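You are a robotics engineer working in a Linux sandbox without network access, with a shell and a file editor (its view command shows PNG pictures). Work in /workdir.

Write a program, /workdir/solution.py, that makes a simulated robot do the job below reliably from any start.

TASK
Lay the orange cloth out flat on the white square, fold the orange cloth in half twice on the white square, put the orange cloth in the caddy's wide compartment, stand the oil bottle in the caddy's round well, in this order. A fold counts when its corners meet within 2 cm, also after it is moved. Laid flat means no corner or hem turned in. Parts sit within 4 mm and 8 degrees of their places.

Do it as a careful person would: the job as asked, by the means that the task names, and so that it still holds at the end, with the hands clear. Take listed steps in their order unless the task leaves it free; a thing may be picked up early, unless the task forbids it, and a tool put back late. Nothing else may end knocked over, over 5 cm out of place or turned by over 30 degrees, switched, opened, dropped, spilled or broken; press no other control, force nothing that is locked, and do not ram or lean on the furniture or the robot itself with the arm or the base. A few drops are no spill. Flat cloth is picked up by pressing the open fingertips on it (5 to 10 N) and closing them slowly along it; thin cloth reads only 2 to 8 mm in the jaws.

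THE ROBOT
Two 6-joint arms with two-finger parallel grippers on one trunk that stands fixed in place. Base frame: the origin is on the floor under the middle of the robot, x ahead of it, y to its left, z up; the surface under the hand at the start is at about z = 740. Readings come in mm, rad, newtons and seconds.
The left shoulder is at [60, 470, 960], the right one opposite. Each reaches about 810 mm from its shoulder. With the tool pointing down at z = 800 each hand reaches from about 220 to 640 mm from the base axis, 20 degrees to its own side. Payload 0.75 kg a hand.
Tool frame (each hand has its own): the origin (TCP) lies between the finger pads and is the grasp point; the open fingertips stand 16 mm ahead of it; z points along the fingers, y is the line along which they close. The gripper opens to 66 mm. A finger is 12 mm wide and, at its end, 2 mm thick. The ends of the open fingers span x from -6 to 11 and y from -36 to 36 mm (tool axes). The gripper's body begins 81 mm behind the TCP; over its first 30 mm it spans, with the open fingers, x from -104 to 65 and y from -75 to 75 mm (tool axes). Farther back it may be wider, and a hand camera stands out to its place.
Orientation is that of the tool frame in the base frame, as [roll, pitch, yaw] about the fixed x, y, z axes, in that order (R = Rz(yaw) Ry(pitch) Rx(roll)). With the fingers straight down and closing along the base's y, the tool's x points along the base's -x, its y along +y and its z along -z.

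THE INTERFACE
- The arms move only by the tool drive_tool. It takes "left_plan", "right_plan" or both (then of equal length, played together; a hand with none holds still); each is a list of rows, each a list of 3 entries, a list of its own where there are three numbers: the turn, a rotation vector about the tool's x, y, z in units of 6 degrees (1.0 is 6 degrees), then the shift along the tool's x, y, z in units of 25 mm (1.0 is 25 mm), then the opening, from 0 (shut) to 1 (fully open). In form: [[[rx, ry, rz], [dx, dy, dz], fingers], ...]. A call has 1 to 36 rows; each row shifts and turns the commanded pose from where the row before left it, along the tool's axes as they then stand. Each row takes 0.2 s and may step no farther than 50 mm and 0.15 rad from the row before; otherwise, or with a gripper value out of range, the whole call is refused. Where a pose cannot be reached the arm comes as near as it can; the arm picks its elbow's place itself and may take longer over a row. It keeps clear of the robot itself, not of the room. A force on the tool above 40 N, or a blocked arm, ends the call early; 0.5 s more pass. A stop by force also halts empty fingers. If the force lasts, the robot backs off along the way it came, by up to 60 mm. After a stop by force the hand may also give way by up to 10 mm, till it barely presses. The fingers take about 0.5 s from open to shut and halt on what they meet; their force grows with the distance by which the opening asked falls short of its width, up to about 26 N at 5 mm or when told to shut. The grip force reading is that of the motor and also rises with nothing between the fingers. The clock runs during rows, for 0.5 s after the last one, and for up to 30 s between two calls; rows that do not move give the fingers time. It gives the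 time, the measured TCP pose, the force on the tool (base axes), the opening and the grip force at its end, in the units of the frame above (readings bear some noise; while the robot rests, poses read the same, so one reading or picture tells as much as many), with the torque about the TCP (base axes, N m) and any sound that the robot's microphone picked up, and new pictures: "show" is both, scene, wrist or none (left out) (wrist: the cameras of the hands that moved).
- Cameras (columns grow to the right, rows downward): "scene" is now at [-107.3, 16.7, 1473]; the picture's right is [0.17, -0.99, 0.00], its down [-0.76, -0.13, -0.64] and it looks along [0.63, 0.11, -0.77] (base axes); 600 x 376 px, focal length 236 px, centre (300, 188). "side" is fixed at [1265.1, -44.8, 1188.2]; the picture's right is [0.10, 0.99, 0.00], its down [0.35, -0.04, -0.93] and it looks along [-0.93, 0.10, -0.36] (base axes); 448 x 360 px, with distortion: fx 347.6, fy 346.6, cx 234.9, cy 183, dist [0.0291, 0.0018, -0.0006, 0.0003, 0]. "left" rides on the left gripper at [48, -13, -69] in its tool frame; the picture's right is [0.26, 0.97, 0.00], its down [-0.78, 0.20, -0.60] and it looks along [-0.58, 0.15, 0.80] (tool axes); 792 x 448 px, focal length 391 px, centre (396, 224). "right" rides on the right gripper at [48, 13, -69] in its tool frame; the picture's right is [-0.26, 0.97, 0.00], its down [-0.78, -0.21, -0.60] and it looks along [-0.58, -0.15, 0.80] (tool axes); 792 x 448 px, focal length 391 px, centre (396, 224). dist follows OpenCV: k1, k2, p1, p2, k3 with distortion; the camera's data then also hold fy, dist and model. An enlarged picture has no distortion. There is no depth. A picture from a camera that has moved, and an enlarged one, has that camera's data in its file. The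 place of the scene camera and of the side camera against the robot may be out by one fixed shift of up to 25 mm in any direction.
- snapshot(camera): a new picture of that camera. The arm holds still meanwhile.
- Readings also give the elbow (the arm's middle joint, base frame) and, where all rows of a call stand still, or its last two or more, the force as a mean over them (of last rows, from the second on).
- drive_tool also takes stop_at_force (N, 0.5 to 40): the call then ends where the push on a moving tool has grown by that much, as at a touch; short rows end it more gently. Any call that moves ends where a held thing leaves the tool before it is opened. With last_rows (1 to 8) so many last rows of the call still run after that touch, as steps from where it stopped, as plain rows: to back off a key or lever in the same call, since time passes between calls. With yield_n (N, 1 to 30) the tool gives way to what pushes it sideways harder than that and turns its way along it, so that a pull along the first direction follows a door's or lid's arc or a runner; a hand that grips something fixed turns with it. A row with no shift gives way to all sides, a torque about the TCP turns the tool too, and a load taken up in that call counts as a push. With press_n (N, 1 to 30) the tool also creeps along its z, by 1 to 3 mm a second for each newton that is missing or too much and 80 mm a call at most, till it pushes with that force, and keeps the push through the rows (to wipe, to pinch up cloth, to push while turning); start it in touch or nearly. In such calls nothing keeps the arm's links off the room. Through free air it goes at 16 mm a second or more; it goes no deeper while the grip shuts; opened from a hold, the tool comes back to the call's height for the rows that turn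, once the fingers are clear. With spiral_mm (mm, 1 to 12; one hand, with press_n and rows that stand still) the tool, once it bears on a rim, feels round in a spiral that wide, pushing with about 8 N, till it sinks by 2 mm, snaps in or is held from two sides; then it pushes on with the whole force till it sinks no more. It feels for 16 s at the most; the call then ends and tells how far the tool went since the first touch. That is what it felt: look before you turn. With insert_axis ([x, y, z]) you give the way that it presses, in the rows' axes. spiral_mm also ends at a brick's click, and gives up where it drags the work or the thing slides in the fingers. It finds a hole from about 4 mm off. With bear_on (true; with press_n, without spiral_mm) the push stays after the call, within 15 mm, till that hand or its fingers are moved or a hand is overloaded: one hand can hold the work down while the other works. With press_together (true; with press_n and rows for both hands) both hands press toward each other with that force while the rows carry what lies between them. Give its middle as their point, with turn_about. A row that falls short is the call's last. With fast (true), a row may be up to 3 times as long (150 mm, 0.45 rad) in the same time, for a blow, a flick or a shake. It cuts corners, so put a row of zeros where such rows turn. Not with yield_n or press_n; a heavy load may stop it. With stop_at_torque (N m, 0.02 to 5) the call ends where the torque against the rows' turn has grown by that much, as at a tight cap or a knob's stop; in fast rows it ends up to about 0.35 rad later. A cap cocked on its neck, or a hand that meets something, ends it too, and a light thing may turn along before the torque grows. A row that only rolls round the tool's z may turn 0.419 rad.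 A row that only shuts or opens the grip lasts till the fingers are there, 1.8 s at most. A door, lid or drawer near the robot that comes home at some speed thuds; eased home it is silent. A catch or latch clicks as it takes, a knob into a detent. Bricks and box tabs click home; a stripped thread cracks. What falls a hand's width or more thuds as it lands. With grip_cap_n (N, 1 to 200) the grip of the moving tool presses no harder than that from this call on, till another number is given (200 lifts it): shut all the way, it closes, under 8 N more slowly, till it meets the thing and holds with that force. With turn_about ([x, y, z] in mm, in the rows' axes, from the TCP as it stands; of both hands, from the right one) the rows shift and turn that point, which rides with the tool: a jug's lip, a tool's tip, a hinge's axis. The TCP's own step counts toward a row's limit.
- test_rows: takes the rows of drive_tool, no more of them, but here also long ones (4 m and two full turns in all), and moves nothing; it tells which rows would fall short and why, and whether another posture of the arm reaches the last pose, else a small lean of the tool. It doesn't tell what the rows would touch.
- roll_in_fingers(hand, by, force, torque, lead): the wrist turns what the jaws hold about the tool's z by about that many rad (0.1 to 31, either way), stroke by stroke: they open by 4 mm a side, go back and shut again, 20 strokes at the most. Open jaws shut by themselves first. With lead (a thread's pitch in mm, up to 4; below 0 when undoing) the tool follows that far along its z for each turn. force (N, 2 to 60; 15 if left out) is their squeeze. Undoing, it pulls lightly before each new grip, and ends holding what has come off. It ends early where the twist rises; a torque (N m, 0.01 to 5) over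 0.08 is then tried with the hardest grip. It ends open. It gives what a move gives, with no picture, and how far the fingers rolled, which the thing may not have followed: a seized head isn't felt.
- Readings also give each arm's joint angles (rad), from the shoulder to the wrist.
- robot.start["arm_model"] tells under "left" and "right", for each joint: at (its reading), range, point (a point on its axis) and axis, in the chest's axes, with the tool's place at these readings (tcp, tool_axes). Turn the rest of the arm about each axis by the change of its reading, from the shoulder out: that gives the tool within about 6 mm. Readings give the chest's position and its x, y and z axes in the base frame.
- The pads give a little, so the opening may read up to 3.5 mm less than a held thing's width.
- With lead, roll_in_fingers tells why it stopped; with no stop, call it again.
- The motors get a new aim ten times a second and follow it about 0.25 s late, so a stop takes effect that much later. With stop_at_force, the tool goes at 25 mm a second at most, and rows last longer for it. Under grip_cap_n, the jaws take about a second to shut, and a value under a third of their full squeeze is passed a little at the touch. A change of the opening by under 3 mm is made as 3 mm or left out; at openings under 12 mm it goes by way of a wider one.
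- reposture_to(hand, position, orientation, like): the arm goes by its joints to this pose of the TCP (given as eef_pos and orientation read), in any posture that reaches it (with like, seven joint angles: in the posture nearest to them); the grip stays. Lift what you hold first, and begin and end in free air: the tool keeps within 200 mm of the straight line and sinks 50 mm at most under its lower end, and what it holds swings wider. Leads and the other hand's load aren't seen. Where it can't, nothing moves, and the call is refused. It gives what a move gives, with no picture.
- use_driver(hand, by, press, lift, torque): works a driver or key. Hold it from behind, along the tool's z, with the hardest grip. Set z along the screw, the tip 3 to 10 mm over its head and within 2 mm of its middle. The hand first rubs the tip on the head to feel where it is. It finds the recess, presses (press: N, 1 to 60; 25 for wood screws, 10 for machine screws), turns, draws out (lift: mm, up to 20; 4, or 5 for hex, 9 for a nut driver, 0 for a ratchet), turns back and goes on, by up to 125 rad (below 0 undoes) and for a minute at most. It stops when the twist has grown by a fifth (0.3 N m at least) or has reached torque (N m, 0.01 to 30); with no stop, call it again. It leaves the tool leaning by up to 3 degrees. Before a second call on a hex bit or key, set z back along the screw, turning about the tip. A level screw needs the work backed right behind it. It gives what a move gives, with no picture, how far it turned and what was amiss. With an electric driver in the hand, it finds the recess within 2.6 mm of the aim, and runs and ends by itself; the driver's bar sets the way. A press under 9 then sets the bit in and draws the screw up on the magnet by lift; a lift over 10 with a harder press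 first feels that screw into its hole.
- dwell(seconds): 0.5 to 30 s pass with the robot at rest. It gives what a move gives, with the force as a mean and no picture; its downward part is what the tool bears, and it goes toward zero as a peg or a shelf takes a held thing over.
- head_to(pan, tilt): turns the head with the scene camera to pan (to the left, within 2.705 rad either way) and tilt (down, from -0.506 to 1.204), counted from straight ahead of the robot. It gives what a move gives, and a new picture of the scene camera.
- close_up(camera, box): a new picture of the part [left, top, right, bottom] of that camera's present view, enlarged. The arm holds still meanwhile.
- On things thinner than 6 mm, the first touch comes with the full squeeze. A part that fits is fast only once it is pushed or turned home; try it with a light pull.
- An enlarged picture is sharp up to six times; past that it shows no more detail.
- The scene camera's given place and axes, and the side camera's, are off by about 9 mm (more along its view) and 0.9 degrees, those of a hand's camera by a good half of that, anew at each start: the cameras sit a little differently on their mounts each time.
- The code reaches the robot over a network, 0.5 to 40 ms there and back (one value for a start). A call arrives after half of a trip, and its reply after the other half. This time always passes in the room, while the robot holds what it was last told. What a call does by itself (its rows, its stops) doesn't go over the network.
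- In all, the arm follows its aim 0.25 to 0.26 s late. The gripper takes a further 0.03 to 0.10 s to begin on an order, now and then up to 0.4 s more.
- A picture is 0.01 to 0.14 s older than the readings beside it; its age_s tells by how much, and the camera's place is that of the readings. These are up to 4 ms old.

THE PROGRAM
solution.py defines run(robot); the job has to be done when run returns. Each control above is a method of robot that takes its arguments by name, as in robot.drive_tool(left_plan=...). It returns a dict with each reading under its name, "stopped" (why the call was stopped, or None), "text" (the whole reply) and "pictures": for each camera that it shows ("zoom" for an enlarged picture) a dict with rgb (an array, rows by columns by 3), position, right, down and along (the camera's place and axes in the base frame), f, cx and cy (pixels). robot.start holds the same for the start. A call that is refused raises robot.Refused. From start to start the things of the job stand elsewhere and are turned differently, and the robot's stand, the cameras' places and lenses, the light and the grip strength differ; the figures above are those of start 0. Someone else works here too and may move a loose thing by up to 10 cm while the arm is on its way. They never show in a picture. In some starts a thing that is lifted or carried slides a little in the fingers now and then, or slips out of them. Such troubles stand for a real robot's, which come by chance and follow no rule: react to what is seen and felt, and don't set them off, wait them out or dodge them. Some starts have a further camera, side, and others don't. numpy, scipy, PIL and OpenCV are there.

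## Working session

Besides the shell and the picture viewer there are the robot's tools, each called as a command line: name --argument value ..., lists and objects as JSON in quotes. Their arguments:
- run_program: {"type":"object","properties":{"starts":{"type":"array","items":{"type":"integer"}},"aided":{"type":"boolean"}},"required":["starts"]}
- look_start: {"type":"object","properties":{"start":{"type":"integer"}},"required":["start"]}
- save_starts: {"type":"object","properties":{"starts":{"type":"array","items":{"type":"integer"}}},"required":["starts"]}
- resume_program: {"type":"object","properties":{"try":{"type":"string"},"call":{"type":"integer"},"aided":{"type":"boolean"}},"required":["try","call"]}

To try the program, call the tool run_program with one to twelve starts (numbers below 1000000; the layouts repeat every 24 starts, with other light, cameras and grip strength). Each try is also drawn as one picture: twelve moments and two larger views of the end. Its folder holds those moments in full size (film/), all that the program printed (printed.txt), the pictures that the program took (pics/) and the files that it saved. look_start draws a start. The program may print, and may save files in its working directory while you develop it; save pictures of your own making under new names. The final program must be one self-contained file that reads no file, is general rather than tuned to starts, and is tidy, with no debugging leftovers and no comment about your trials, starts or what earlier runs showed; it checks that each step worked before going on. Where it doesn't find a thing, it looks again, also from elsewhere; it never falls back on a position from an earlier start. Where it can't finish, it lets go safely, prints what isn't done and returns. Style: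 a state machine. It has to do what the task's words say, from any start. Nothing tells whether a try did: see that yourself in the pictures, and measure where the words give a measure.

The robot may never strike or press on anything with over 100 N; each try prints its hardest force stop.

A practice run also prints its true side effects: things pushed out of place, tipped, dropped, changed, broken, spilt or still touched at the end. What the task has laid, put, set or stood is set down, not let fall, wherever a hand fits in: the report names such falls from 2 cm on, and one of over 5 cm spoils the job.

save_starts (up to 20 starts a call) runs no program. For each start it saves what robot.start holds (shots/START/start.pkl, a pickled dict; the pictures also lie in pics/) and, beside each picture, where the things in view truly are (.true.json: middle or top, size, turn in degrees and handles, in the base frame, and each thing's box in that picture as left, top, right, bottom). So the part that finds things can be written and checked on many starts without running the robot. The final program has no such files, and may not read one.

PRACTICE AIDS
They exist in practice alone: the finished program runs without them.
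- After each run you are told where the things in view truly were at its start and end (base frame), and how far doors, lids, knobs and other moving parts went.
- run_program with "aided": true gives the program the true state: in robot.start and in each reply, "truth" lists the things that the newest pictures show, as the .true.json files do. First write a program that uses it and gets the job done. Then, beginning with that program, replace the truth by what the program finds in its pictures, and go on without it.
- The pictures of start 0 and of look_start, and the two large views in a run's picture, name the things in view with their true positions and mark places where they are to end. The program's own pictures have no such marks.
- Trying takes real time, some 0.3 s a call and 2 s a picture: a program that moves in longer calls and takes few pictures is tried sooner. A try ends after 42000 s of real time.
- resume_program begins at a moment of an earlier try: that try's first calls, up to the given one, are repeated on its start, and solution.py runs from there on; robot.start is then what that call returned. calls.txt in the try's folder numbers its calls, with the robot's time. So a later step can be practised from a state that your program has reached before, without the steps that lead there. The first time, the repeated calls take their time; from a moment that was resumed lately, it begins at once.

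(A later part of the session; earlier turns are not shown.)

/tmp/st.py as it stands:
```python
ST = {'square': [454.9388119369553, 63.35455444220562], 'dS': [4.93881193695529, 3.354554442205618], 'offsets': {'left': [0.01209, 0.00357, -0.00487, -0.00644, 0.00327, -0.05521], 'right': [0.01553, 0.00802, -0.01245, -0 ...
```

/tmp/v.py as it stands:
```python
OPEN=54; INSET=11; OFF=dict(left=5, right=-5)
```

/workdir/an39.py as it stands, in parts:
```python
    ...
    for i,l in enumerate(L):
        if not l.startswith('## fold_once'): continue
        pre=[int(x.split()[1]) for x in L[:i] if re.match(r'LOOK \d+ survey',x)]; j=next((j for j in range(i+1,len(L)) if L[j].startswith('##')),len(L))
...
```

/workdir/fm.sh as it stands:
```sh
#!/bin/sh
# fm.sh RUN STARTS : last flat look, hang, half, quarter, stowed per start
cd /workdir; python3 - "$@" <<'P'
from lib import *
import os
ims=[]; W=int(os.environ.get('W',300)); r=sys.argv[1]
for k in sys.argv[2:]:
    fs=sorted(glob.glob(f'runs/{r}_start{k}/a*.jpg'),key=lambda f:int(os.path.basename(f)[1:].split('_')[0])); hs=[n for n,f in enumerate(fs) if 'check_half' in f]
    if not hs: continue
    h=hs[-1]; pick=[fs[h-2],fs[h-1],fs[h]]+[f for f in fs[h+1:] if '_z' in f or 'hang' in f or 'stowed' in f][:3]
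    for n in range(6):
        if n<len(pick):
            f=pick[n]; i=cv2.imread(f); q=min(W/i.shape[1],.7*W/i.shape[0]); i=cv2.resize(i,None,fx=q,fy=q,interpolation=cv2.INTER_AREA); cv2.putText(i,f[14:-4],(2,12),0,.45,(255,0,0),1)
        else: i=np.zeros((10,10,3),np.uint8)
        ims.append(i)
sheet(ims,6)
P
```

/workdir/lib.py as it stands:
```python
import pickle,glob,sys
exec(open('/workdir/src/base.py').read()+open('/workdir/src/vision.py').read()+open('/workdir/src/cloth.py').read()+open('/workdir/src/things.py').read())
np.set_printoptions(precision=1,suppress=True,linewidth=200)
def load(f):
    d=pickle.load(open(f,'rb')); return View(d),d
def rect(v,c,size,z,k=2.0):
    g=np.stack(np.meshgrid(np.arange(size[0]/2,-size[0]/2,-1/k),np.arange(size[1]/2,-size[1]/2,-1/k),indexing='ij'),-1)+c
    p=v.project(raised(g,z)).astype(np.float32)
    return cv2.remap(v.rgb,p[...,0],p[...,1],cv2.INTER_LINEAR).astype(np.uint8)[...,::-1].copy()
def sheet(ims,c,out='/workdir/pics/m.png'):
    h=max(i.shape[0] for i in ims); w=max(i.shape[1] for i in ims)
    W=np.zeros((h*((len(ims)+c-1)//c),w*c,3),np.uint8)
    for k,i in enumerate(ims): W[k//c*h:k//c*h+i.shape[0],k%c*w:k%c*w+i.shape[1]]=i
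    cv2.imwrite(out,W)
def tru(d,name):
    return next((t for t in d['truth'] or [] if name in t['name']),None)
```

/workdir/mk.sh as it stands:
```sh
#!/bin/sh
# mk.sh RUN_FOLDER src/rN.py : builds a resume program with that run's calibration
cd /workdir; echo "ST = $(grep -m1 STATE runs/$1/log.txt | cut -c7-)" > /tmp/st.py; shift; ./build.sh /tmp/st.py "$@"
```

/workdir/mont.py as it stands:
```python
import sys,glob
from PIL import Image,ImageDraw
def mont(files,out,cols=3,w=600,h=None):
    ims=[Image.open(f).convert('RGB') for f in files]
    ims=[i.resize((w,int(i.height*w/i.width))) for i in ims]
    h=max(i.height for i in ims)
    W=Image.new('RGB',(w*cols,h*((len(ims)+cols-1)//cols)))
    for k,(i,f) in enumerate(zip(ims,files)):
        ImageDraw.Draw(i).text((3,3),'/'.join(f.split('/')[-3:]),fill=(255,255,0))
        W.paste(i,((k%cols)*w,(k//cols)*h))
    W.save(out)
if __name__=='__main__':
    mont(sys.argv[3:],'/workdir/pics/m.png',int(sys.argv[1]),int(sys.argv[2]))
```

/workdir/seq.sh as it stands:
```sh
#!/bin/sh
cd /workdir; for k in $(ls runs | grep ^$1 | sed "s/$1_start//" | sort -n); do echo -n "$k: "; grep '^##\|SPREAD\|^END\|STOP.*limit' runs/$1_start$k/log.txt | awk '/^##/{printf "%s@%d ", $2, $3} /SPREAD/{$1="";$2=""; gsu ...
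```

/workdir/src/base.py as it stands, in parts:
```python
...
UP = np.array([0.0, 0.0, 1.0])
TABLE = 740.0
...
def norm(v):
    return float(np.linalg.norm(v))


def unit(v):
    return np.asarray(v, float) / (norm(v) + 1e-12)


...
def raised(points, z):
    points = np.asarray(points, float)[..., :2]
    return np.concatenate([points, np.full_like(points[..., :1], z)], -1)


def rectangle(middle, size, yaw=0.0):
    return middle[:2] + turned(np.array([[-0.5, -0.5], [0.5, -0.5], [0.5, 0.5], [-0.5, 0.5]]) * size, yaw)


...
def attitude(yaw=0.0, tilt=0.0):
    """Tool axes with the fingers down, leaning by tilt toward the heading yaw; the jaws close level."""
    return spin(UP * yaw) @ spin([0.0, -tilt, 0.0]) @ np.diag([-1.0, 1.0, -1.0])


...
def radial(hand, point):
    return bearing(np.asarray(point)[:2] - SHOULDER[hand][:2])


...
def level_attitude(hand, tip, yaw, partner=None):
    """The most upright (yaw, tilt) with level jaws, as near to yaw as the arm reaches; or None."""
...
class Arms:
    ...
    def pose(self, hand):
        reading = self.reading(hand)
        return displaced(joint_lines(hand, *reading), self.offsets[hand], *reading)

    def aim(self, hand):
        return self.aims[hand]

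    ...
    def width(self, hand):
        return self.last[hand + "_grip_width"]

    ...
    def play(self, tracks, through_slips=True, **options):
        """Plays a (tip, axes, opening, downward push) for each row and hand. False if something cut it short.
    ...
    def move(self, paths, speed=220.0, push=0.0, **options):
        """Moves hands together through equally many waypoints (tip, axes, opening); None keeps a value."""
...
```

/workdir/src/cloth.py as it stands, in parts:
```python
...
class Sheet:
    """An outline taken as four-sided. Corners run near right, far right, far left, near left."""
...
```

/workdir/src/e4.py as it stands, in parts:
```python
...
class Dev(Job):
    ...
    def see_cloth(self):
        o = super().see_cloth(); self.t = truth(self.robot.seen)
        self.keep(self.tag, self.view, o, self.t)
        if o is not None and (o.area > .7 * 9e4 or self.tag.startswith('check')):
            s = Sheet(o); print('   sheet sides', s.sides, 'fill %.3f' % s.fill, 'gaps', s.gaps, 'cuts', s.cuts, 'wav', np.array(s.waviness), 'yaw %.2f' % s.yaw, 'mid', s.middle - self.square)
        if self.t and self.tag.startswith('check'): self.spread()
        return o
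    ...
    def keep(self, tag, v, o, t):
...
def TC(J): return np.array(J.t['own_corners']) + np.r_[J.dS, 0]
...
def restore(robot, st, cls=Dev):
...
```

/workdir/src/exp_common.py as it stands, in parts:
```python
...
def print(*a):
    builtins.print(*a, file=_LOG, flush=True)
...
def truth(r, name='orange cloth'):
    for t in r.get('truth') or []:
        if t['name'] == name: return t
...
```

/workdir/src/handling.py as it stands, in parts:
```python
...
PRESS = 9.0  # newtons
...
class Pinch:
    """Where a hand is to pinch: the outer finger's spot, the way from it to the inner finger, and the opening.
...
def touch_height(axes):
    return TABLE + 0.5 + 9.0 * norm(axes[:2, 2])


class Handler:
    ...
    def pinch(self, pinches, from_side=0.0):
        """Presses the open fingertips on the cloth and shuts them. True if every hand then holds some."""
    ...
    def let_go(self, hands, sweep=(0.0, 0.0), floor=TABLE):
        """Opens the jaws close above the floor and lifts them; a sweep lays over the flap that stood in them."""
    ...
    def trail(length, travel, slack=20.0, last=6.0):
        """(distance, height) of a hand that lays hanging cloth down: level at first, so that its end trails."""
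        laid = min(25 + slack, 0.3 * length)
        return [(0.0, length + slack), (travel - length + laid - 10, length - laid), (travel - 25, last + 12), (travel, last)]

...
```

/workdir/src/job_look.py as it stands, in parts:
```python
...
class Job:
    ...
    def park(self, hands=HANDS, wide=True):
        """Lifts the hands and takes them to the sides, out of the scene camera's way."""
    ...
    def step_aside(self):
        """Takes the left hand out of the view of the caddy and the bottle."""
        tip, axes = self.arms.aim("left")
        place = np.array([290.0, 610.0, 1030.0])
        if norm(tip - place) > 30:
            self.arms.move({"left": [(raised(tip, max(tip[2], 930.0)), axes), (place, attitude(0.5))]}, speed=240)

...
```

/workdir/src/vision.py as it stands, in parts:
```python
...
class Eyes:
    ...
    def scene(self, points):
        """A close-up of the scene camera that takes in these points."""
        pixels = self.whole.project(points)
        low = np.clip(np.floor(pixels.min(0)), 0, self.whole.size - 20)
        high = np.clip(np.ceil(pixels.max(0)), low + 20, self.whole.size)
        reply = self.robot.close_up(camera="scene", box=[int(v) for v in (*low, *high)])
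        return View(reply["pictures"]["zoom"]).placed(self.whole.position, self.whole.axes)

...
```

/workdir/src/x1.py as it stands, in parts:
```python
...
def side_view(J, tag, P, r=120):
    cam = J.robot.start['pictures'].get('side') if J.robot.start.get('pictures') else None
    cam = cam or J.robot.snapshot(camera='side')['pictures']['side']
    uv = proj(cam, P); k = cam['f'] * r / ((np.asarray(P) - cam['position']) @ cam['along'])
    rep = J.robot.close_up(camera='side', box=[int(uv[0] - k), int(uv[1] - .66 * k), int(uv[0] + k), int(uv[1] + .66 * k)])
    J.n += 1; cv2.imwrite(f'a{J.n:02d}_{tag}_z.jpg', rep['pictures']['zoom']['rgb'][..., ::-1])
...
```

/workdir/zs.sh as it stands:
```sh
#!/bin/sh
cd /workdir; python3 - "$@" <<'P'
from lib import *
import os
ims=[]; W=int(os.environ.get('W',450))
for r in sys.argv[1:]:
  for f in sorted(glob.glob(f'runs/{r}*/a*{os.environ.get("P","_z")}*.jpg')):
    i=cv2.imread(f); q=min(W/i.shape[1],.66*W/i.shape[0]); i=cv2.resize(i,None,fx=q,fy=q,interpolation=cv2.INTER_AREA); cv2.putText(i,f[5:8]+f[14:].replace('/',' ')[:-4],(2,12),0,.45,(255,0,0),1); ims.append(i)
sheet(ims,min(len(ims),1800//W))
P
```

```bash
cd /workdir; ./seq.sh 033; grep -H "^REL" runs/033*/log.txt | sed 's/runs.033_start//; s/.log.txt:REL//' | tr -d "'"; python3 an39.py 033
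```

```text
24: tip@20 tip@33 t drop_anchor@51 tip@53 t drop_anchor@75 tip@77 t apex@110 LAY hem@133 LAY hem@159 tip@159 t apex@194 LAY smooth@219 uncurl@237 fold_once@250 fold_twice@268 [6,8,285,290,293,298] quarter@280 [5,15,18,19,26,26] tip@287 t drop_anchor@305 tip@307 tip@319 tip@332 t tip@364 t END
25: tip@20 t drop_anchor@38 tip@40 t drop_anchor@58 tip@60 t apex@93 LAY smooth@116 hem@133 LAY smooth@158 uncurl@176 tug@189 fold_once@198 fold_twice@214 [6,12,309,310,312,313] quarter@227 [5,10,12,19,26,28] spine@231 stow_cloth@238 stowed@246 [3,10,12,23,31,32] bottle@249 carry_bottle@258 insert_bottle@266 leave_bottle@272 bottle@276 END
26: tip@19 t apex@52 LAY smooth@76 smooth@93 hem@102 LAY smooth@122 smooth@140 hem@152 LAY smooth@176 uncurl@194 tug@207 fold_once@216 fold_twice@233 [14,25,301,311,314,323] quarter@245 [5,12,14,56,64,65] spine@249 stow_cloth@256 stowed@265 [8,10,17,58,63,68] bottle@267 carry_bottle@276 insert_bottle@284 leave_bottle@290 bottle@293 END
27: tip@20 t apex@55 LAY smooth@78 smooth@96 uncurl@109 tug@122 tug@131 fold_once@138 fold_twice@155 [4,5,311,313,313,315] quarter@167 [4,7,8,14,15,16] spine@171 stow_cloth@178 stowed@186 [3,8,8,25,27,29] bottle@189 carry_bottle@198 insert_bottle@205 leave_bottle@211 bottle@214 END
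28: tip@19 t drop_anchor@37 tip@39 t apex@72 LAY smooth@94 smooth@112 hem@131 LAY smooth@150 uncurl@168 tug@181 fold_once@190 fold_twice@207 [10,18,308,311,312,315] quarter@219 [3,9,11,22,22,27] spine@224 stow_cloth@232 stowed@239 [3,11,13,26,27,33] bottle@242 carry_bottle@251 insert_bottle@258 leave_bottle@263 bottle@267 END
29: tip@21 t apex@60 LAY hem@83 LAY tip@111 fetch@113 tip@124 t apex@162 LAY smooth@185 uncurl@204 tug@217 tug@225 fold_once@233 fold_twice@250 [6,7,306,309,312,314] quarter@262 [4,7,25,29,33,36] spine@266 stow_cloth@274 stowed@282 [3,4,37,39,41,43] bottle@284 carry_bottle@294 insert_bottle@300 leave_bottle@306 bottle@310 END
32: tip@19 t drop_anchor@39 tip@41 t drop_anchor@58 tip@60 t drop_anchor@79 tip@81 t apex@116 LAY smooth@139 smooth@157 hem@169 LAY smooth@182 smooth@200 hem@213 LAY smooth@226 smooth@244 hem@257 LAY smooth@276 uncurl@294 fold_once@308 fold_twice@325 [5,13,302,307,312,317] quarter@337 [5,12,14,16,17,21] spine@342 stow_cloth@349 stowed@357 [2,15,16,17,18,27] bottle@359 carry_bottle@368 insert_bottle@376 leave_bottle@382 bottle@388 END
34: tip@18 t drop_anchor@38 tip@40 t apex@75 LAY smooth@98 smooth@117 hem@130 LAY smooth@150 smooth@168 hem@180 LAY smooth@200 smooth@218 hem@226 LAY smooth@246 smooth@264 hem@276 LAY smooth@296 uncurl@314 tug@327 fold_once@337 fold_twice@354 [7,21,278,284,294,300] quarter@366 [5,18,20,20,24,33] spine@370 stow_cloth@378 stowed@386 [4,15,16,31,34,34] bottle@388 carry_bottle@398 insert_bottle@405 insert_bottle@411 insert_bottle@416 insert_bottle@422 insert_bottle@427 leave_bottle@432 bottle@438 bottle@441 bottle@441 END
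35: tip@20 t drop_anchor@37 tip@40 t drop_anchor@61 tip@63 t drop_anchor@81 tip@83 t drop_anchor@102 tip@104 tip@121 t drop_anchor@139 tip@141 t drop_anchor@159 tip@161 t drop_anchor@183 tip@185 t drop_anchor@201 tip@203 t apex@237 drop_anchor@239 tip@241 t drop_anchor@259 tip@261 t apex@300 drop_anchor@302 tip@304 t drop_anchor@322 tip@324 t apex@358 drop_anchor@360 tip@362 tip@377 t END
37: tip@19 t drop_anchor@36 tip@38 t apex@72 LAY smooth@95 uncurl@113 tug@127 smooth@137 tug@149 hem@157 LAY smooth@177 uncurl@196 tug@209 tug@218 fold_once@225 fold_twice@242 [6,15,289,289,296,296] quarter@255 [5,18,19,20,22,34] spine@259 stow_cloth@267 stowed@275 [6,11,14,27,30,31] bottle@277 carry_bottle@287 insert_bottle@294 leave_bottle@300 bottle@303 END
39: tip@19 t drop_anchor@37 tip@39 t drop_anchor@57 tip@59 t apex@97 LAY smooth@120 smooth@139 hem@151 LAY smooth@171 uncurl@190 fold_once@202 fold_twice@219 [18,40,267,285,295,313] quarter@231 [19,19,20,22,36,36] spine@236 stow_cloth@243 stowed@251 [17,20,23,28,31,41] bottle@253 carry_bottle@262 insert_bottle@270 leave_bottle@275 bottle@279 END
44: tip@19 tip@34 tip@49 t drop_anchor@67 tip@69 t drop_anchor@91 tip@93 t drop_anchor@111 tip@113 t apex@146 LAY hem@170 LAY smooth@196 uncurl@214 tug@229 smooth@237 hem@246 LAY smooth@270 smooth@289 hem@301 LAY smooth@322 uncurl@340 tug@355 fold_once@363 hem@382 LAY END
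24 check_half {Tr: [-2, 8, 3], Tl: [20, 298, 3], Bl: [17, 293, 1]} max 298
24 check_quarter {Tr: [-4, 3, 2], Tl: [11, 2, 15], Bl: [15, 17, 13]} max 26
25 check_half {Tr: [0, 1, 12], Tl: [16, 310, 5], Bl: [13, 313, 0]} max 313
25 check_quarter {Tr: [2, -5, 1], Tl: [7, -2, 10], Bl: [15, 15, 16]} max 28
25 check_stowed {Tr: [3, -2, 1], Tl: [8, 2, 9], Bl: [17, 22, 16]} max 32
26 check_half {Tr: [7, 13, 2], Tl: [-21, 323, 0], Bl: [3, 314, 1]} max 323
26 check_quarter {Tr: [5, 11, 1], Tl: [-25, 59, 2], Bl: [-1, -2, 5]} max 65
26 check_stowed {Tr: [6, 16, 1], Tl: [-28, 63, 2], Bl: [1, 7, 4]} max 68
27 check_half {Tr: [4, -2, 1], Tl: [1, 311, 0], Bl: [-4, 313, 0]} max 315
27 check_quarter {Tr: [3, -3, 1], Tl: [-1, -5, 7], Bl: [10, 7, 9]} max 16
27 check_stowed {Tr: [3, 0, 1], Tl: [-1, -1, 8], Bl: [19, 20, 3]} max 29
28 check_half {Tr: [-5, 4, 17], Tl: [3, 312, 6], Bl: [-6, 315, 1]} max 315
28 check_quarter {Tr: [-1, -1, 9], Tl: [1, -2, 11], Bl: [3, 18, 21]} max 27
28 check_stowed {Tr: [-3, 2, 11], Tl: [-1, 0, 13], Bl: [7, 24, 23]} max 33
29 check_half {Tr: [-6, -2, 0], Tl: [22, 306, 1], Bl: [17, 312, 0]} max 314
29 check_quarter {Tr: [-7, -3, 0], Tl: [23, 11, 1], Bl: [26, 13, 3]} max 36
29 check_stowed {Tr: [-4, -2, 1], Tl: [29, 23, 0], Bl: [30, 25, 2]} max 43
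32 check_half {Tr: [1, -5, 1], Tl: [-3, 302, 9], Bl: [-4, 312, 0]} max 317
32 check_quarter {Tr: [1, -5, 2], Tl: [-15, -8, 1], Bl: [0, -1, 14]} max 21
32 check_stowed {Tr: [1, -1, 2], Tl: [-15, 0, 3], Bl: [8, 12, 12]} max 27
34 check_half {Tr: [4, 6, 0], Tl: [3, 300, 0], Bl: [-12, 284, 0]} max 300
34 check_quarter {Tr: [4, 3, 0], Tl: [-2, -20, 5], Bl: [2, 11, 17]} max 33
34 check_stowed {Tr: [3, 3, 0], Tl: [-2, -5, 14], Bl: [2, 29, 18]} max 34
37 check_half {Tr: [6, 0, 1], Tl: [4, 296, 13], Bl: [-2, 289, 0]} max 296
37 check_quarter {Tr: [5, -1, 2], Tl: [-9, -18, 1], Bl: [2, 12, 15]} max 34
37 check_stowed {Tr: [5, 4, 1], Tl: [-5, -2, 10], Bl: [0, 27, 16]} max 31
39 check_half {Tr: [3, -18, 0], Tl: [-2, 267, 15], Bl: [-29, 294, 3]} max 313
39 check_quarter {Tr: [1, -19, 0], Tl: [11, 16, 2], Bl: [-14, -8, 12]} max 36
39 check_stowed {Tr: [1, -20, 1], Tl: [12, 20, 0], Bl: [-10, 7, 12]} max 41
033:24 n1 | l L314(311) plan+1 got-1 dz-1 pleat32 w2.9 1.57  | r L314(306) plan+8 got+4 dz+4 pleat32 w2.9 1.60 
033:25 n1 | l L293(294) plan-1 got-2 dz-2 pleat30 w2.9 1.58  | r L293(291) plan-0 got+0 dz+0 pleat29 w2.9 1.60 
033:26 n1 | l L293(294) plan+3 got+17 dz+17 pleat63 w2.6 1.57  | r L293(295) plan-3 got-1 dz-2 pleat33 w2.9 1.61 
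033:27 n1 | l L293(293) plan-2 got+0 dz+0 pleat31 w2.7 1.53  | r L293(294) plan-1 got-2 dz-2 pleat31 w2.7 1.57 
033:28 n1 | l L293(294) plan-1 got-1 dz-0 pleat27 w2.2 1.61  | r L293(280) plan+2 got+5 dz+5 pleat41 w2.2 1.67 
033:29 n1 | l L293(293) plan-4 got-0 dz-0 pleat30 w2.7 1.49  | r L293(289) plan+4 got+0 dz-0 pleat42 w2.7 1.57 
033:32 n1 | l L293(282) plan+1 got+1 dz+0 pleat43 w2.2 1.55  | r L293(292) plan+3 got-1 dz-1 pleat30 w2.7 1.56 
033:34 n1 | l L314(305) plan+6 got+1 dz+0 pleat26 w2.6 1.67  | r L314(308) plan+0 got+2 dz+2 pleat40 w2.6 1.50 
033:37 n1 | l L314(313) plan-1 got-1 dz-1 pleat36 w2.6 1.56  | r L314(313) plan-1 got+2 dz+2 pleat32 w2.9 1.56 
033:39 n1 | l L314(294) plan-2 got-15 dz-18 pleat32 w2.9 1.60  | r L314(306) plan-4 got-1 dz+0 pleat29 w2.7 1.62 
```

```bash
cd /workdir; ./fm.sh 033 25 26 27 28 29 32 34 37 39
```

```text
(no output)
```

View /workdir/pics/m.png

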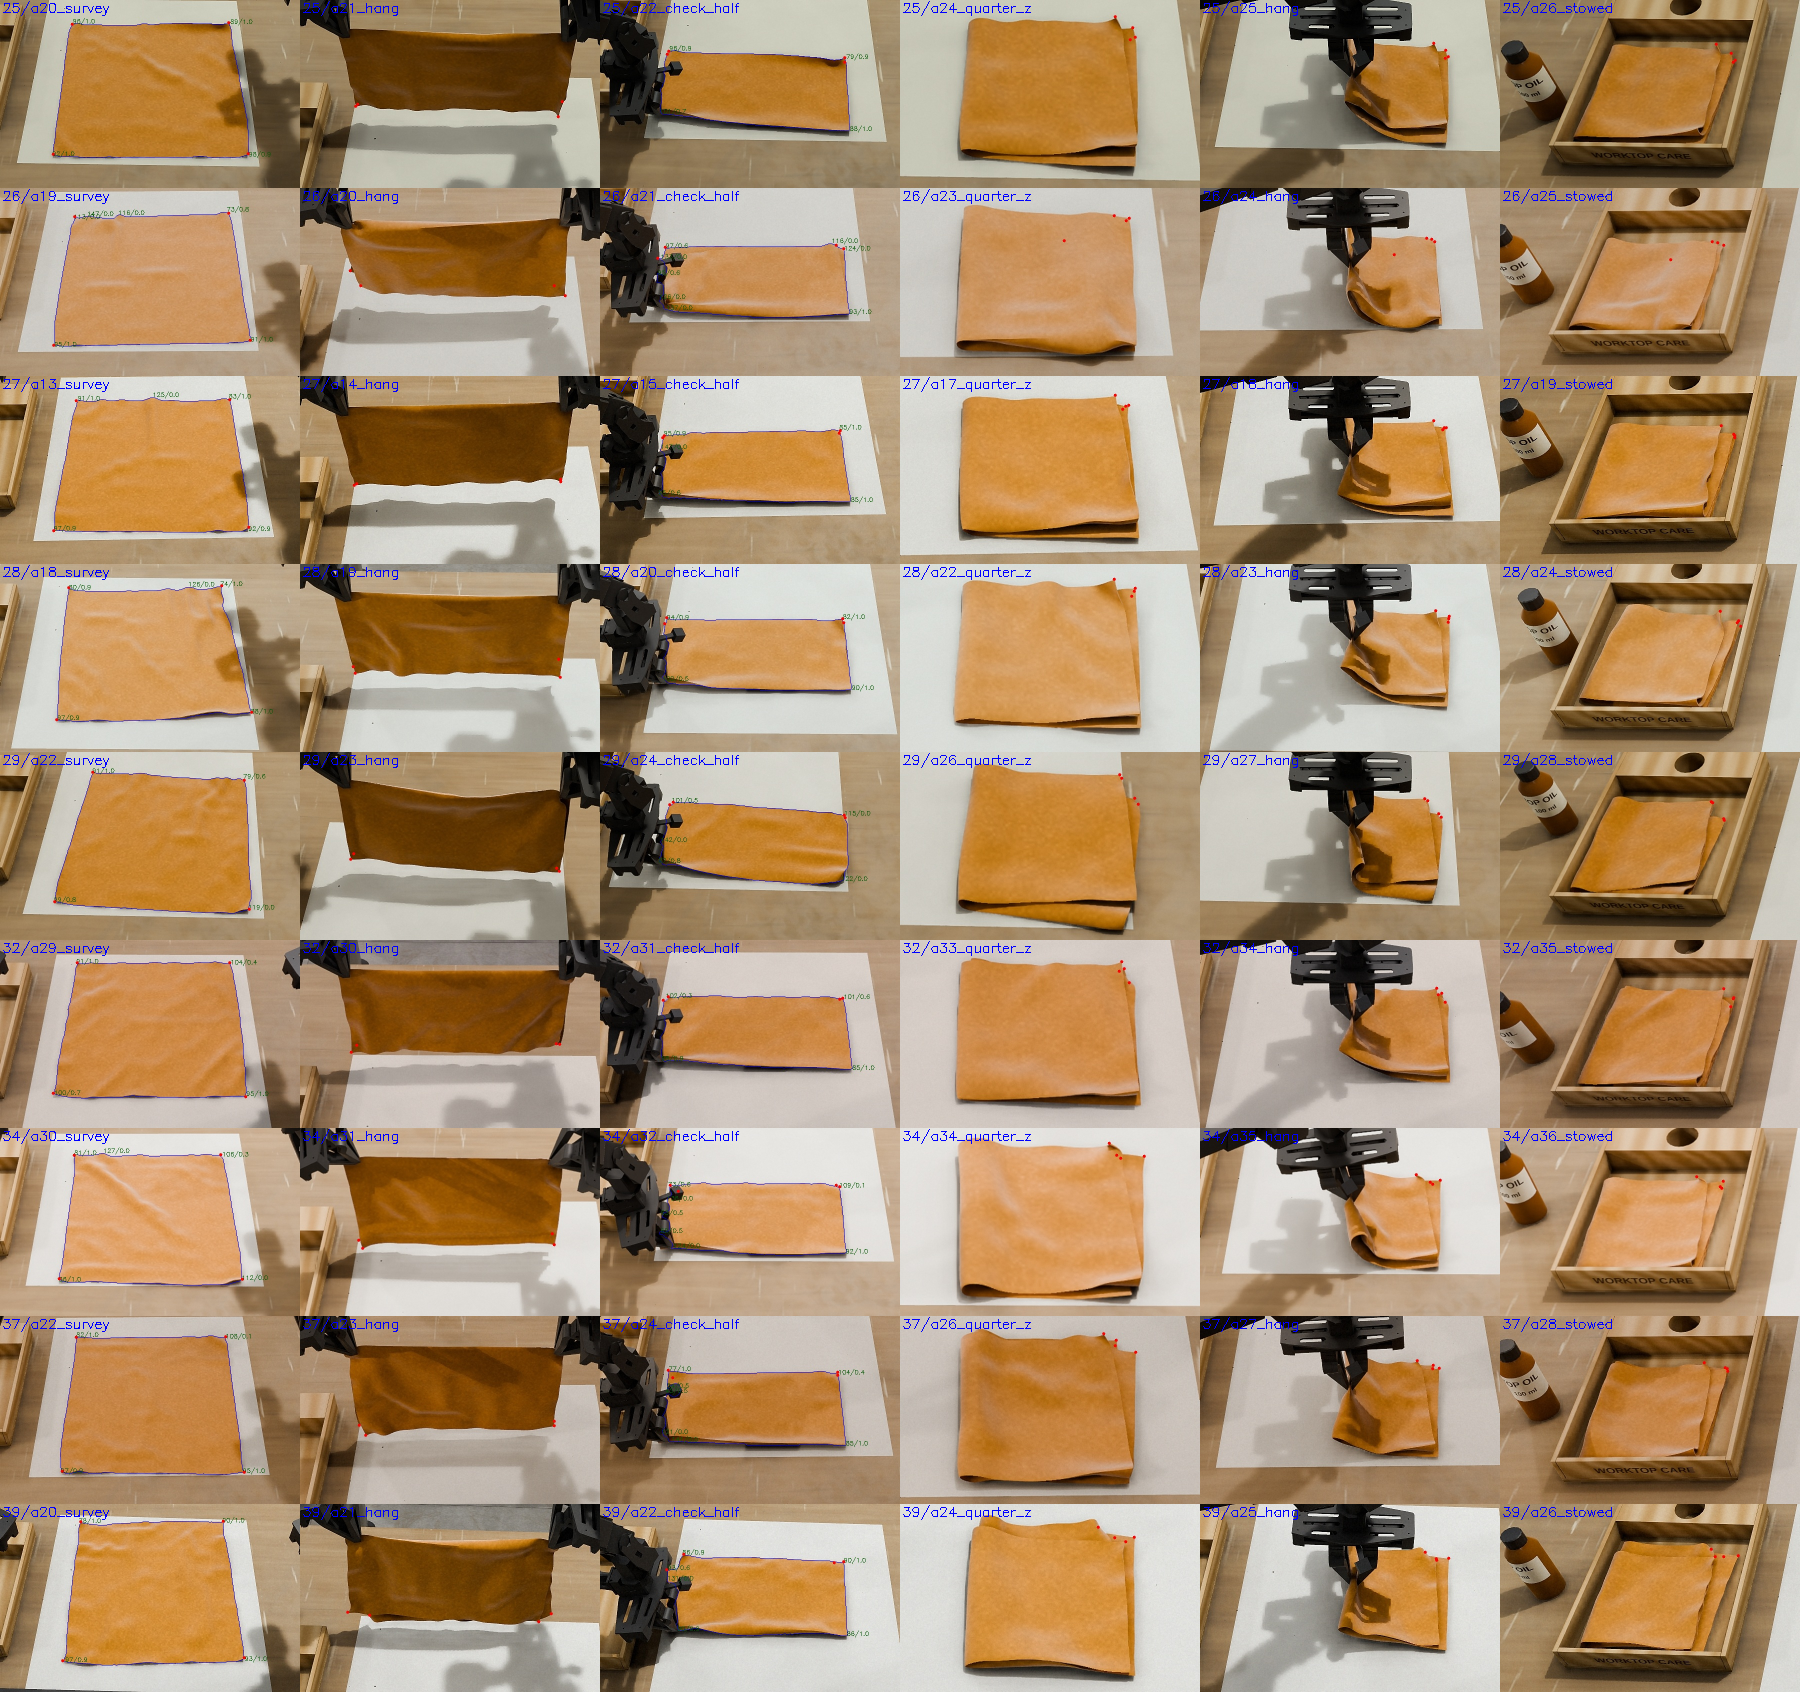

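```bash
cd /workdir; cat > an40.py <<'E'
# an40.py RUN: corner offsets through the folds
from lib import *
import re
for D in sorted(glob.glob(f'runs/{sys.argv[1]}_start*/')):
    L=open(D+'log.txt').read().split('\n'); ids=None; out=[]; st=''
    for l in L:
        if l.startswith('##'): st=l.split()[1]
        m=re.match(r'LOOK \d+ (\w+) .*?(\[\[.*\]\])',l)
        if m: C=np.array(eval(m.group(2)))
        if l.startswith('## fold_once'):
            r=np.argsort(C[:,1])[:2]; q=np.argsort(C[:,1])[2:]; r=r[np.argsort(C[r,0])]; q=q[np.argsort(C[q,0])]; ids=[r[0],r[1],q[1],q[0]]; out.append('flat z%s'%(C[ids,2]-741).tolist())
        if m and ids and (m.group(1) in('check_half','check_quarter','stowed') or st=='stow_cloth' or m.group(1).startswith('fix')):
            out.append(m.group(1)[-7:]+str((C[ids[1:]]-C[ids[0]]).tolist()).replace(' ','')+'%d'%max(norm(a-b) for a in C for b in C))
    if out: print(D[14:-1],' '.join(out))
E
python3 an40.py 033; python3 mont.py 3 600 runs/033_start27/a1[789]* runs/033_start37/a2[678]* runs/033_start34/a3[456]*
```

```text
24 flat z[4, 3, 0, 0] ck_half[[-2,8,3],[20,298,3],[17,293,1]]298 quarter[[-4,3,2],[11,2,15],[15,17,13]]26
25 flat z[8, 7, 0, 7] ck_half[[0,1,12],[16,310,5],[13,313,0]]313 quarter[[2,-5,1],[7,-2,10],[15,15,16]]28 hang[[2,-4,1],[8,0,9],[16,17,15]]28 stowed[[3,-2,1],[8,2,9],[17,22,16]]32
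26 flat z[3, 0, 0, 0] ck_half[[7,13,2],[-21,323,0],[3,314,1]]323 quarter[[5,11,1],[-25,59,2],[-1,-2,5]]65 hang[[6,11,1],[-26,59,2],[1,4,4]]64 stowed[[6,16,1],[-28,63,2],[1,7,4]]68
27 flat z[7, 0, 0, 0] ck_half[[4,-2,1],[1,311,0],[-4,313,0]]315 quarter[[3,-3,1],[-1,-5,7],[10,7,9]]16 hang[[3,-2,1],[-1,-4,6],[12,13,6]]21 stowed[[3,0,1],[-1,-1,8],[19,20,3]]29
28 flat z[7, 14, 6, 4] ck_half[[-5,4,17],[3,312,6],[-6,315,1]]315 quarter[[-1,-1,9],[1,-2,11],[3,18,21]]27 hang[[-1,0,9],[1,-1,12],[4,19,21]]28 stowed[[-3,2,11],[-1,0,13],[7,24,23]]33
29 flat z[8, 0, 0, 3] ck_half[[-6,-2,0],[22,306,1],[17,312,0]]314 quarter[[-7,-3,0],[23,11,1],[26,13,3]]36 hang[[-7,-3,0],[23,15,1],[26,20,2]]40 stowed[[-4,-2,1],[29,23,0],[30,25,2]]43
32 flat z[0, 0, 8, 7] ck_half[[1,-5,1],[-3,302,9],[-4,312,0]]317 quarter[[1,-5,2],[-15,-8,1],[0,-1,14]]21 hang[[1,-5,2],[-15,-9,1],[3,3,12]]24 stowed[[1,-1,2],[-15,0,3],[8,12,12]]27
34 flat z[10, 0, 0, 8] ck_half[[4,6,0],[3,300,0],[-12,284,0]]300 quarter[[4,3,0],[-2,-20,5],[2,11,17]]33 hang[[4,4,0],[-2,-10,10],[2,25,18]]36 stowed[[3,3,0],[-2,-5,14],[2,29,18]]34
37 flat z[0, 0, 1, 6] ck_half[[6,0,1],[4,296,13],[-2,289,0]]296 quarter[[5,-1,2],[-9,-18,1],[2,12,15]]34 hang[[5,-1,2],[-7,-8,9],[3,23,14]]32 stowed[[5,4,1],[-5,-2,10],[0,27,16]]31
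39 flat z[7, 0, 11, 2] ck_half[[3,-18,0],[-2,267,15],[-29,294,3]]313 quarter[[1,-19,0],[11,16,2],[-14,-8,12]]36 hang[[2,-19,0],[11,16,1],[-12,1,12]]36 stowed[[1,-20,1],[12,20,0],[-10,7,12]]41
44 flat z[7, 0, 0, 10]
```

View /workdir/pics/m.png

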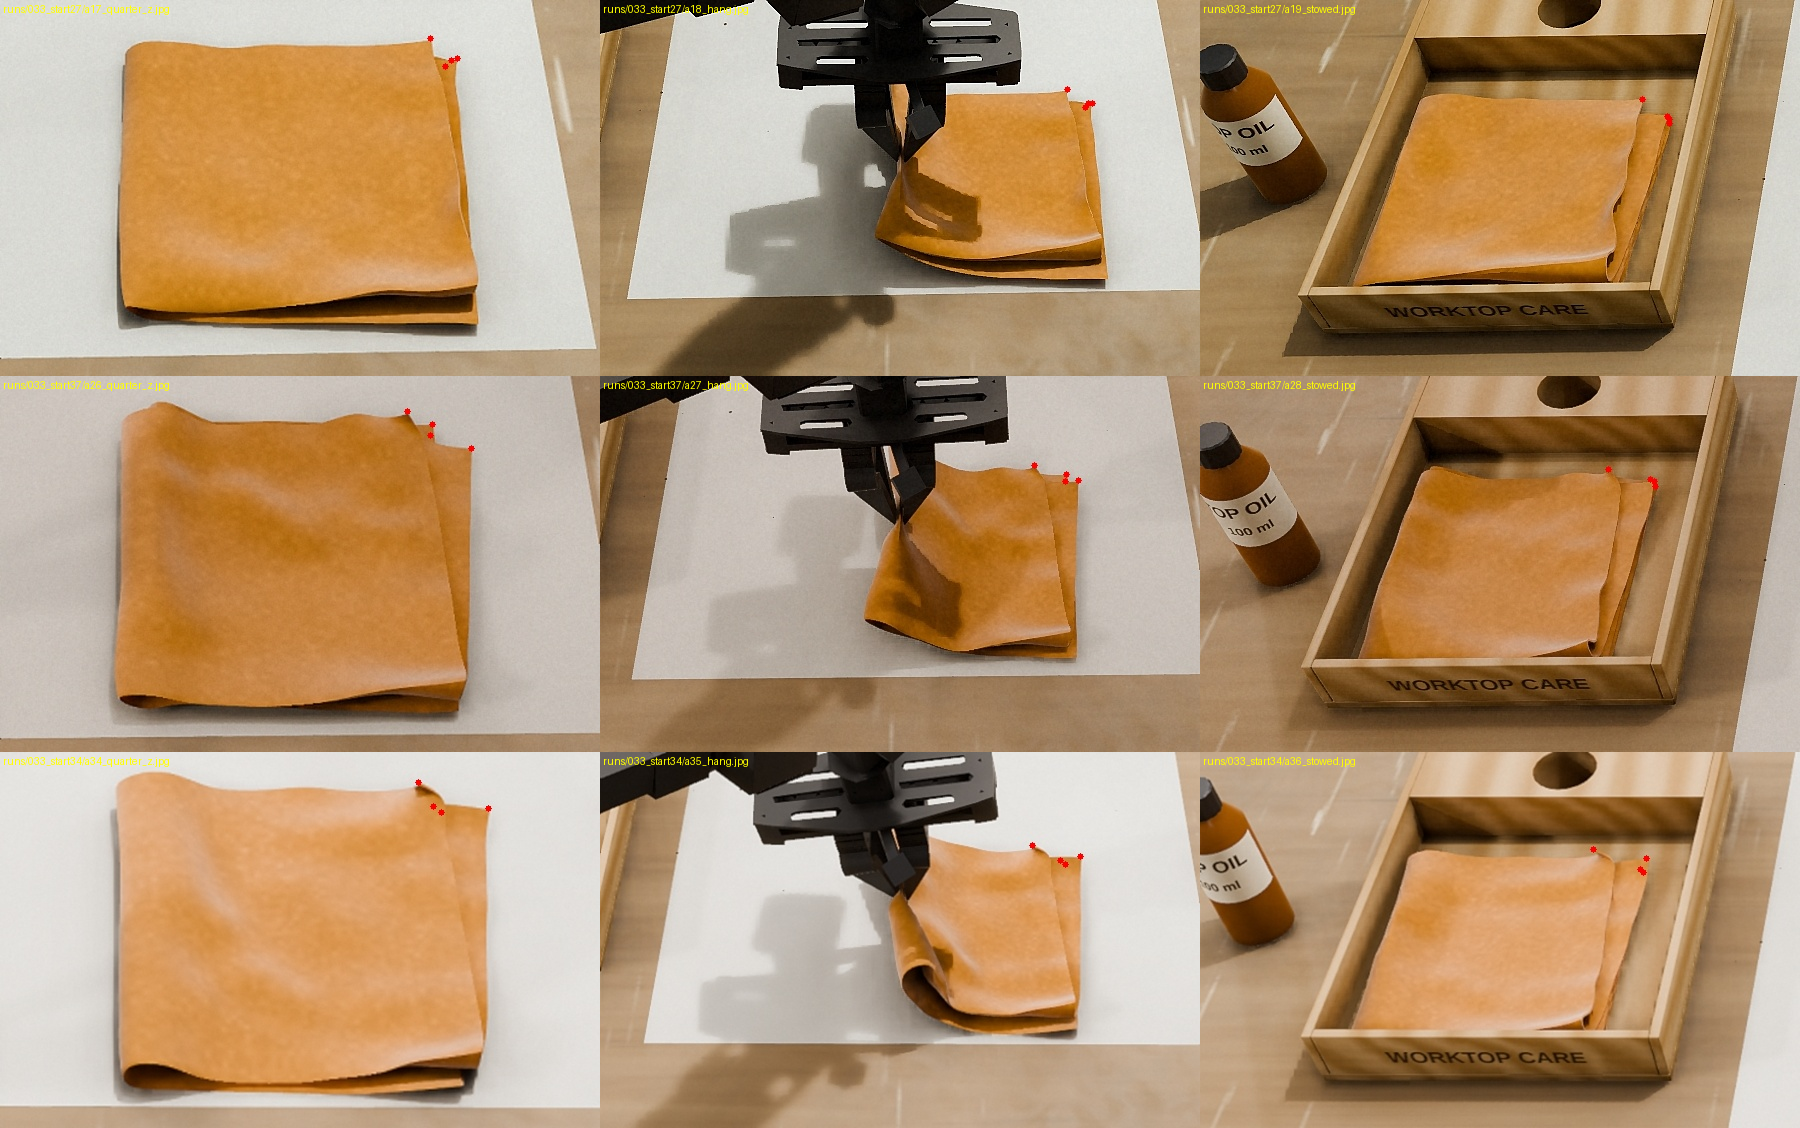

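```bash
cd /workdir; cat > src/x2.py <<'E'
def rel(J, tag):
    C = TC(J); s = 'REL %s %s max %d base %s' % (tag, (C[J.ids[1:]] - C[J.ids[0]]).round().astype(int).tolist(), max(norm(a - b) for a in C for b in C), C[J.ids[0]].round()); print(s); builtins.print(s)
def peek(J, tag, P=None, r=(200, 230)):
    v = J.eyes.scene(raised(rectangle(P if P is not None else J.cloth.middle, r), TABLE)); J.t = truth(J.robot.seen) or J.t; J.keep(tag + '_z', v, None, J.t); rel(J, tag)
def slide(J, hand, a, steps, push=PRESS, z=3., opening=0., yaw=None, speed=25, tag='drag'):
    A, H = J.arms, J.handler; ax = attitude(*level_attitude(hand, raised(a, TABLE), radial(hand, a) if yaw is None else yaw)); s = raised(a, touch_height(ax) + z)
    A.move({hand: [(s + 70 * UP, ax, opening), (s + 30 * UP,), (s + 12 * UP,)]})
    A.play({hand: [(s + h * UP, ax, opening, p) for h, p in ((4., 0.), (.5, 0.), (0., push))]}); s[2] = A.pose(hand)[0][2] - .5; peek(J, tag + 'down')
    for d in steps:
        s = s + raised(d, 0); A.move({hand: [(s,)]}, speed, push); peek(J, tag)
    A.move({hand: [(s + 50 * UP,)]}, speed=110)
E
cat > src/r29.py <<'E'
def run(robot):
    J = restore(robot, ST); A, H = J.arms, J.handler; J.ids = [3, 0, 1, 2]
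    J.tag = 'quarter'; J.see_cloth(); rel(J, 'start'); C = TC(J)[2][:2]
    slide(J, 'left', C + [-22, 24], [(-3, -6), (-3, -6), (-3, -6)], yaw=-.45)
    J.park(['left'], wide=False); peek(J, 'free')
E
./mk.sh 018_start0 src/x1.py src/x2.py src/r29.py
```

```text
(no output)
```

resume_program --try "030_start0" --call 128 --aided true

```text
start 0: the program ran to its end; ended at 180 s after 17 calls; force stops 0; side effects: none; picture: runs/034_start0/film.png
truly, at the start (base frame, mm): orange cloth middle [434.0, -340.0, 761.0], its own corners [[487.0, -353.0, 741.0], [456.0, -250.0, 741.0], [454.0, -362.0, 773.0], [384.0, -446.0, 742.0]], 22% lying open; white square top [450.0, 60.0, 740.0], turned -90.0 degrees; caddy's wide compartment top [425.0, 390.0, 746.0], turned -90.0 degrees; brown oil bottle middle [402.0, 564.0, 797.0], turned -81.0 degrees; wooden care caddy middle [450.0, 390.0, 760.0], turned -90.0 degrees
truly, at the end (base frame, mm): orange cloth middle [404.0, -37.0, 744.0], its own corners [[477.0, -108.0, 748.0], [466.0, -117.0, 741.0], [474.0, -113.0, 754.0], [474.0, -107.0, 741.0]], 26% lying open; white square top [450.0, 60.0, 740.0], turned -90.0 degrees; caddy's wide compartment top [425.0, 390.0, 746.0], turned -90.0 degrees; brown oil bottle middle [402.0, 564.0, 797.0], turned -81.0 degrees; wooden care caddy middle [450.0, 390.0, 760.0], turned -90.0 degrees
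REL start [[2, -1, 8], [-8, -11, 0], [1, -6, 13]] max 16 base [479. -93. 741.]
REL dragdown [[3, -1, 6], [-7, -11, 0], [-1, -5, 15]] max 17 base [479. -93. 741.]
REL drag [[3, -1, 6], [-7, -11, 0], [-1, -6, 15]] max 16 base [479. -93. 741.]
REL drag [[2, -1, 7], [-8, -11, 0], [-1, -6, 15]] max 17 base [481. -97. 741.]
REL drag [[1, -1, 7], [-8, -11, 0], [-2, -6, 15]] max 16 base [ 482. -101.  741.]
REL free [[3, -1, 7], [-8, -10, 0], [0, -6, 13]] max 15 base [ 479. -104.  741.]
```

```bash
cd /workdir
cat > src/r30.py <<'E'
def run(robot):
    global PRESS
    J = restore(robot, ST); A, H = J.arms, J.handler; J.ids = [3, 0, 1, 2]
    if A.width('left') < 10:
        H.held['left'] = None; H.let_go(['left'], sweep=(-22., 0.))
    J.park(['right']); J.park(['left'], wide=False); print('FREE', J.robot.calls)
    J.tag = 'half'; J.see_cloth(); rel(J, 'start'); c = Sheet(J.cloth).corners
    near, far = c[[0, 3]].mean(0), c[[1, 2]].mean(0); along = unit(c[2] - c[1]); P = near + SHARE * (far - near)
    p = Pinch('left', P - OPEN / 2 * along, along, OPEN, True); PRESS = PUSH
    H.pinch([p]); side_view(J, 'shut', raised(P, 760), 170); peek(J, 'shut', r=(230, 380)); t = A.aim('left')[0]
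    A.move({'left': [(raised(t, TABLE + 70),)]}, speed=120); side_view(J, 'up70', raised(P, 790), 170)
    A.move({'left': [(raised(t, TABLE + 160),)]}, speed=120); side_view(J, 'up160', raised(P, 820), 170); peek(J, 'hang', r=(400, 380))
    way = raised(along, 0); A.move({'left': [(raised(t - 100 * way, TABLE + 150),)]}, speed=120)
    A.move({'left': [(raised(t + (g - 100) * way, TABLE + h),) for g, h in H.trail(120., 220.)]}, speed=150); side_view(J, 'laid', raised(P + 60 * along, 760), 170)
    H.let_go(['left'], sweep=22 * along); J.step_aside(); J.see_cloth(); peek(J, 'free'); side_view(J, 'free', raised(J.cloth.middle, 760), 130); builtins.print('calls', J.robot.calls)
E
echo "OPEN=62.; SHARE=.45; PUSH=11." > /tmp/v.py; ./mk.sh 018_start0 src/x1.py src/x2.py /tmp/v.py src/r30.py
```

```text
(no output)
```

resume_program --try "030_start0" --call 104 --aided true

```text
start 0: the program ran to its end; ended at 179 s after 34 calls; force stops 0; side effects: none; picture: runs/035_start0/film.png
truly, at the start (base frame, mm): orange cloth middle [434.0, -340.0, 761.0], its own corners [[487.0, -353.0, 741.0], [456.0, -250.0, 741.0], [454.0, -362.0, 773.0], [384.0, -446.0, 742.0]], 22% lying open; white square top [450.0, 60.0, 740.0], turned -90.0 degrees; caddy's wide compartment top [425.0, 390.0, 746.0], turned -90.0 degrees; brown oil bottle middle [402.0, 564.0, 797.0], turned -81.0 degrees; wooden care caddy middle [450.0, 390.0, 760.0], turned -90.0 degrees
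truly, at the end (base frame, mm): orange cloth middle [384.0, 74.0, 750.0], its own corners [[466.0, 36.0, 746.0], [420.0, 28.0, 750.0], [351.0, 103.0, 741.0], [355.0, -45.0, 741.0]], 30% lying open; white square top [450.0, 60.0, 740.0], turned -90.0 degrees; caddy's wide compartment top [425.0, 390.0, 746.0], turned -90.0 degrees; brown oil bottle middle [402.0, 564.0, 797.0], turned -81.0 degrees; wooden care caddy middle [450.0, 390.0, 760.0], turned -90.0 degrees
REL start [[4, 0, 11], [31, 292, 8], [31, 295, 0]] max 296 base [ 450. -113.  741.]
REL shut [[4, -1, 11], [25, 244, 8], [26, 247, 0]] max 249 base [451. -90. 741.]
REL hang [[50, 79, 28], [34, 122, 10], [18, 218, 0]] max 218 base [402. -64. 741.]
REL free [[111, 81, 5], [65, 73, 9], [-4, 148, 0]] max 148 base [360. -42. 741.]
calls 33
```

```bash
cd /workdir; W=450 ./zs.sh 035; grep -h "FREE\|PINCH\|shut_on<\|STOP" runs/035*/log.txt | cut -c1-200
```

```text
FREE 5
  PINCH [('l', [385.0, 41.0], 'yaw -0.07 tilt 0.00 askew 0.00 op 62', 141)]
  shut_on<pinch            t=166.5 | l [389.   39.5 742. ] lag[-0.7  0.7  1.3] F[-7 10 14] w11.0
```

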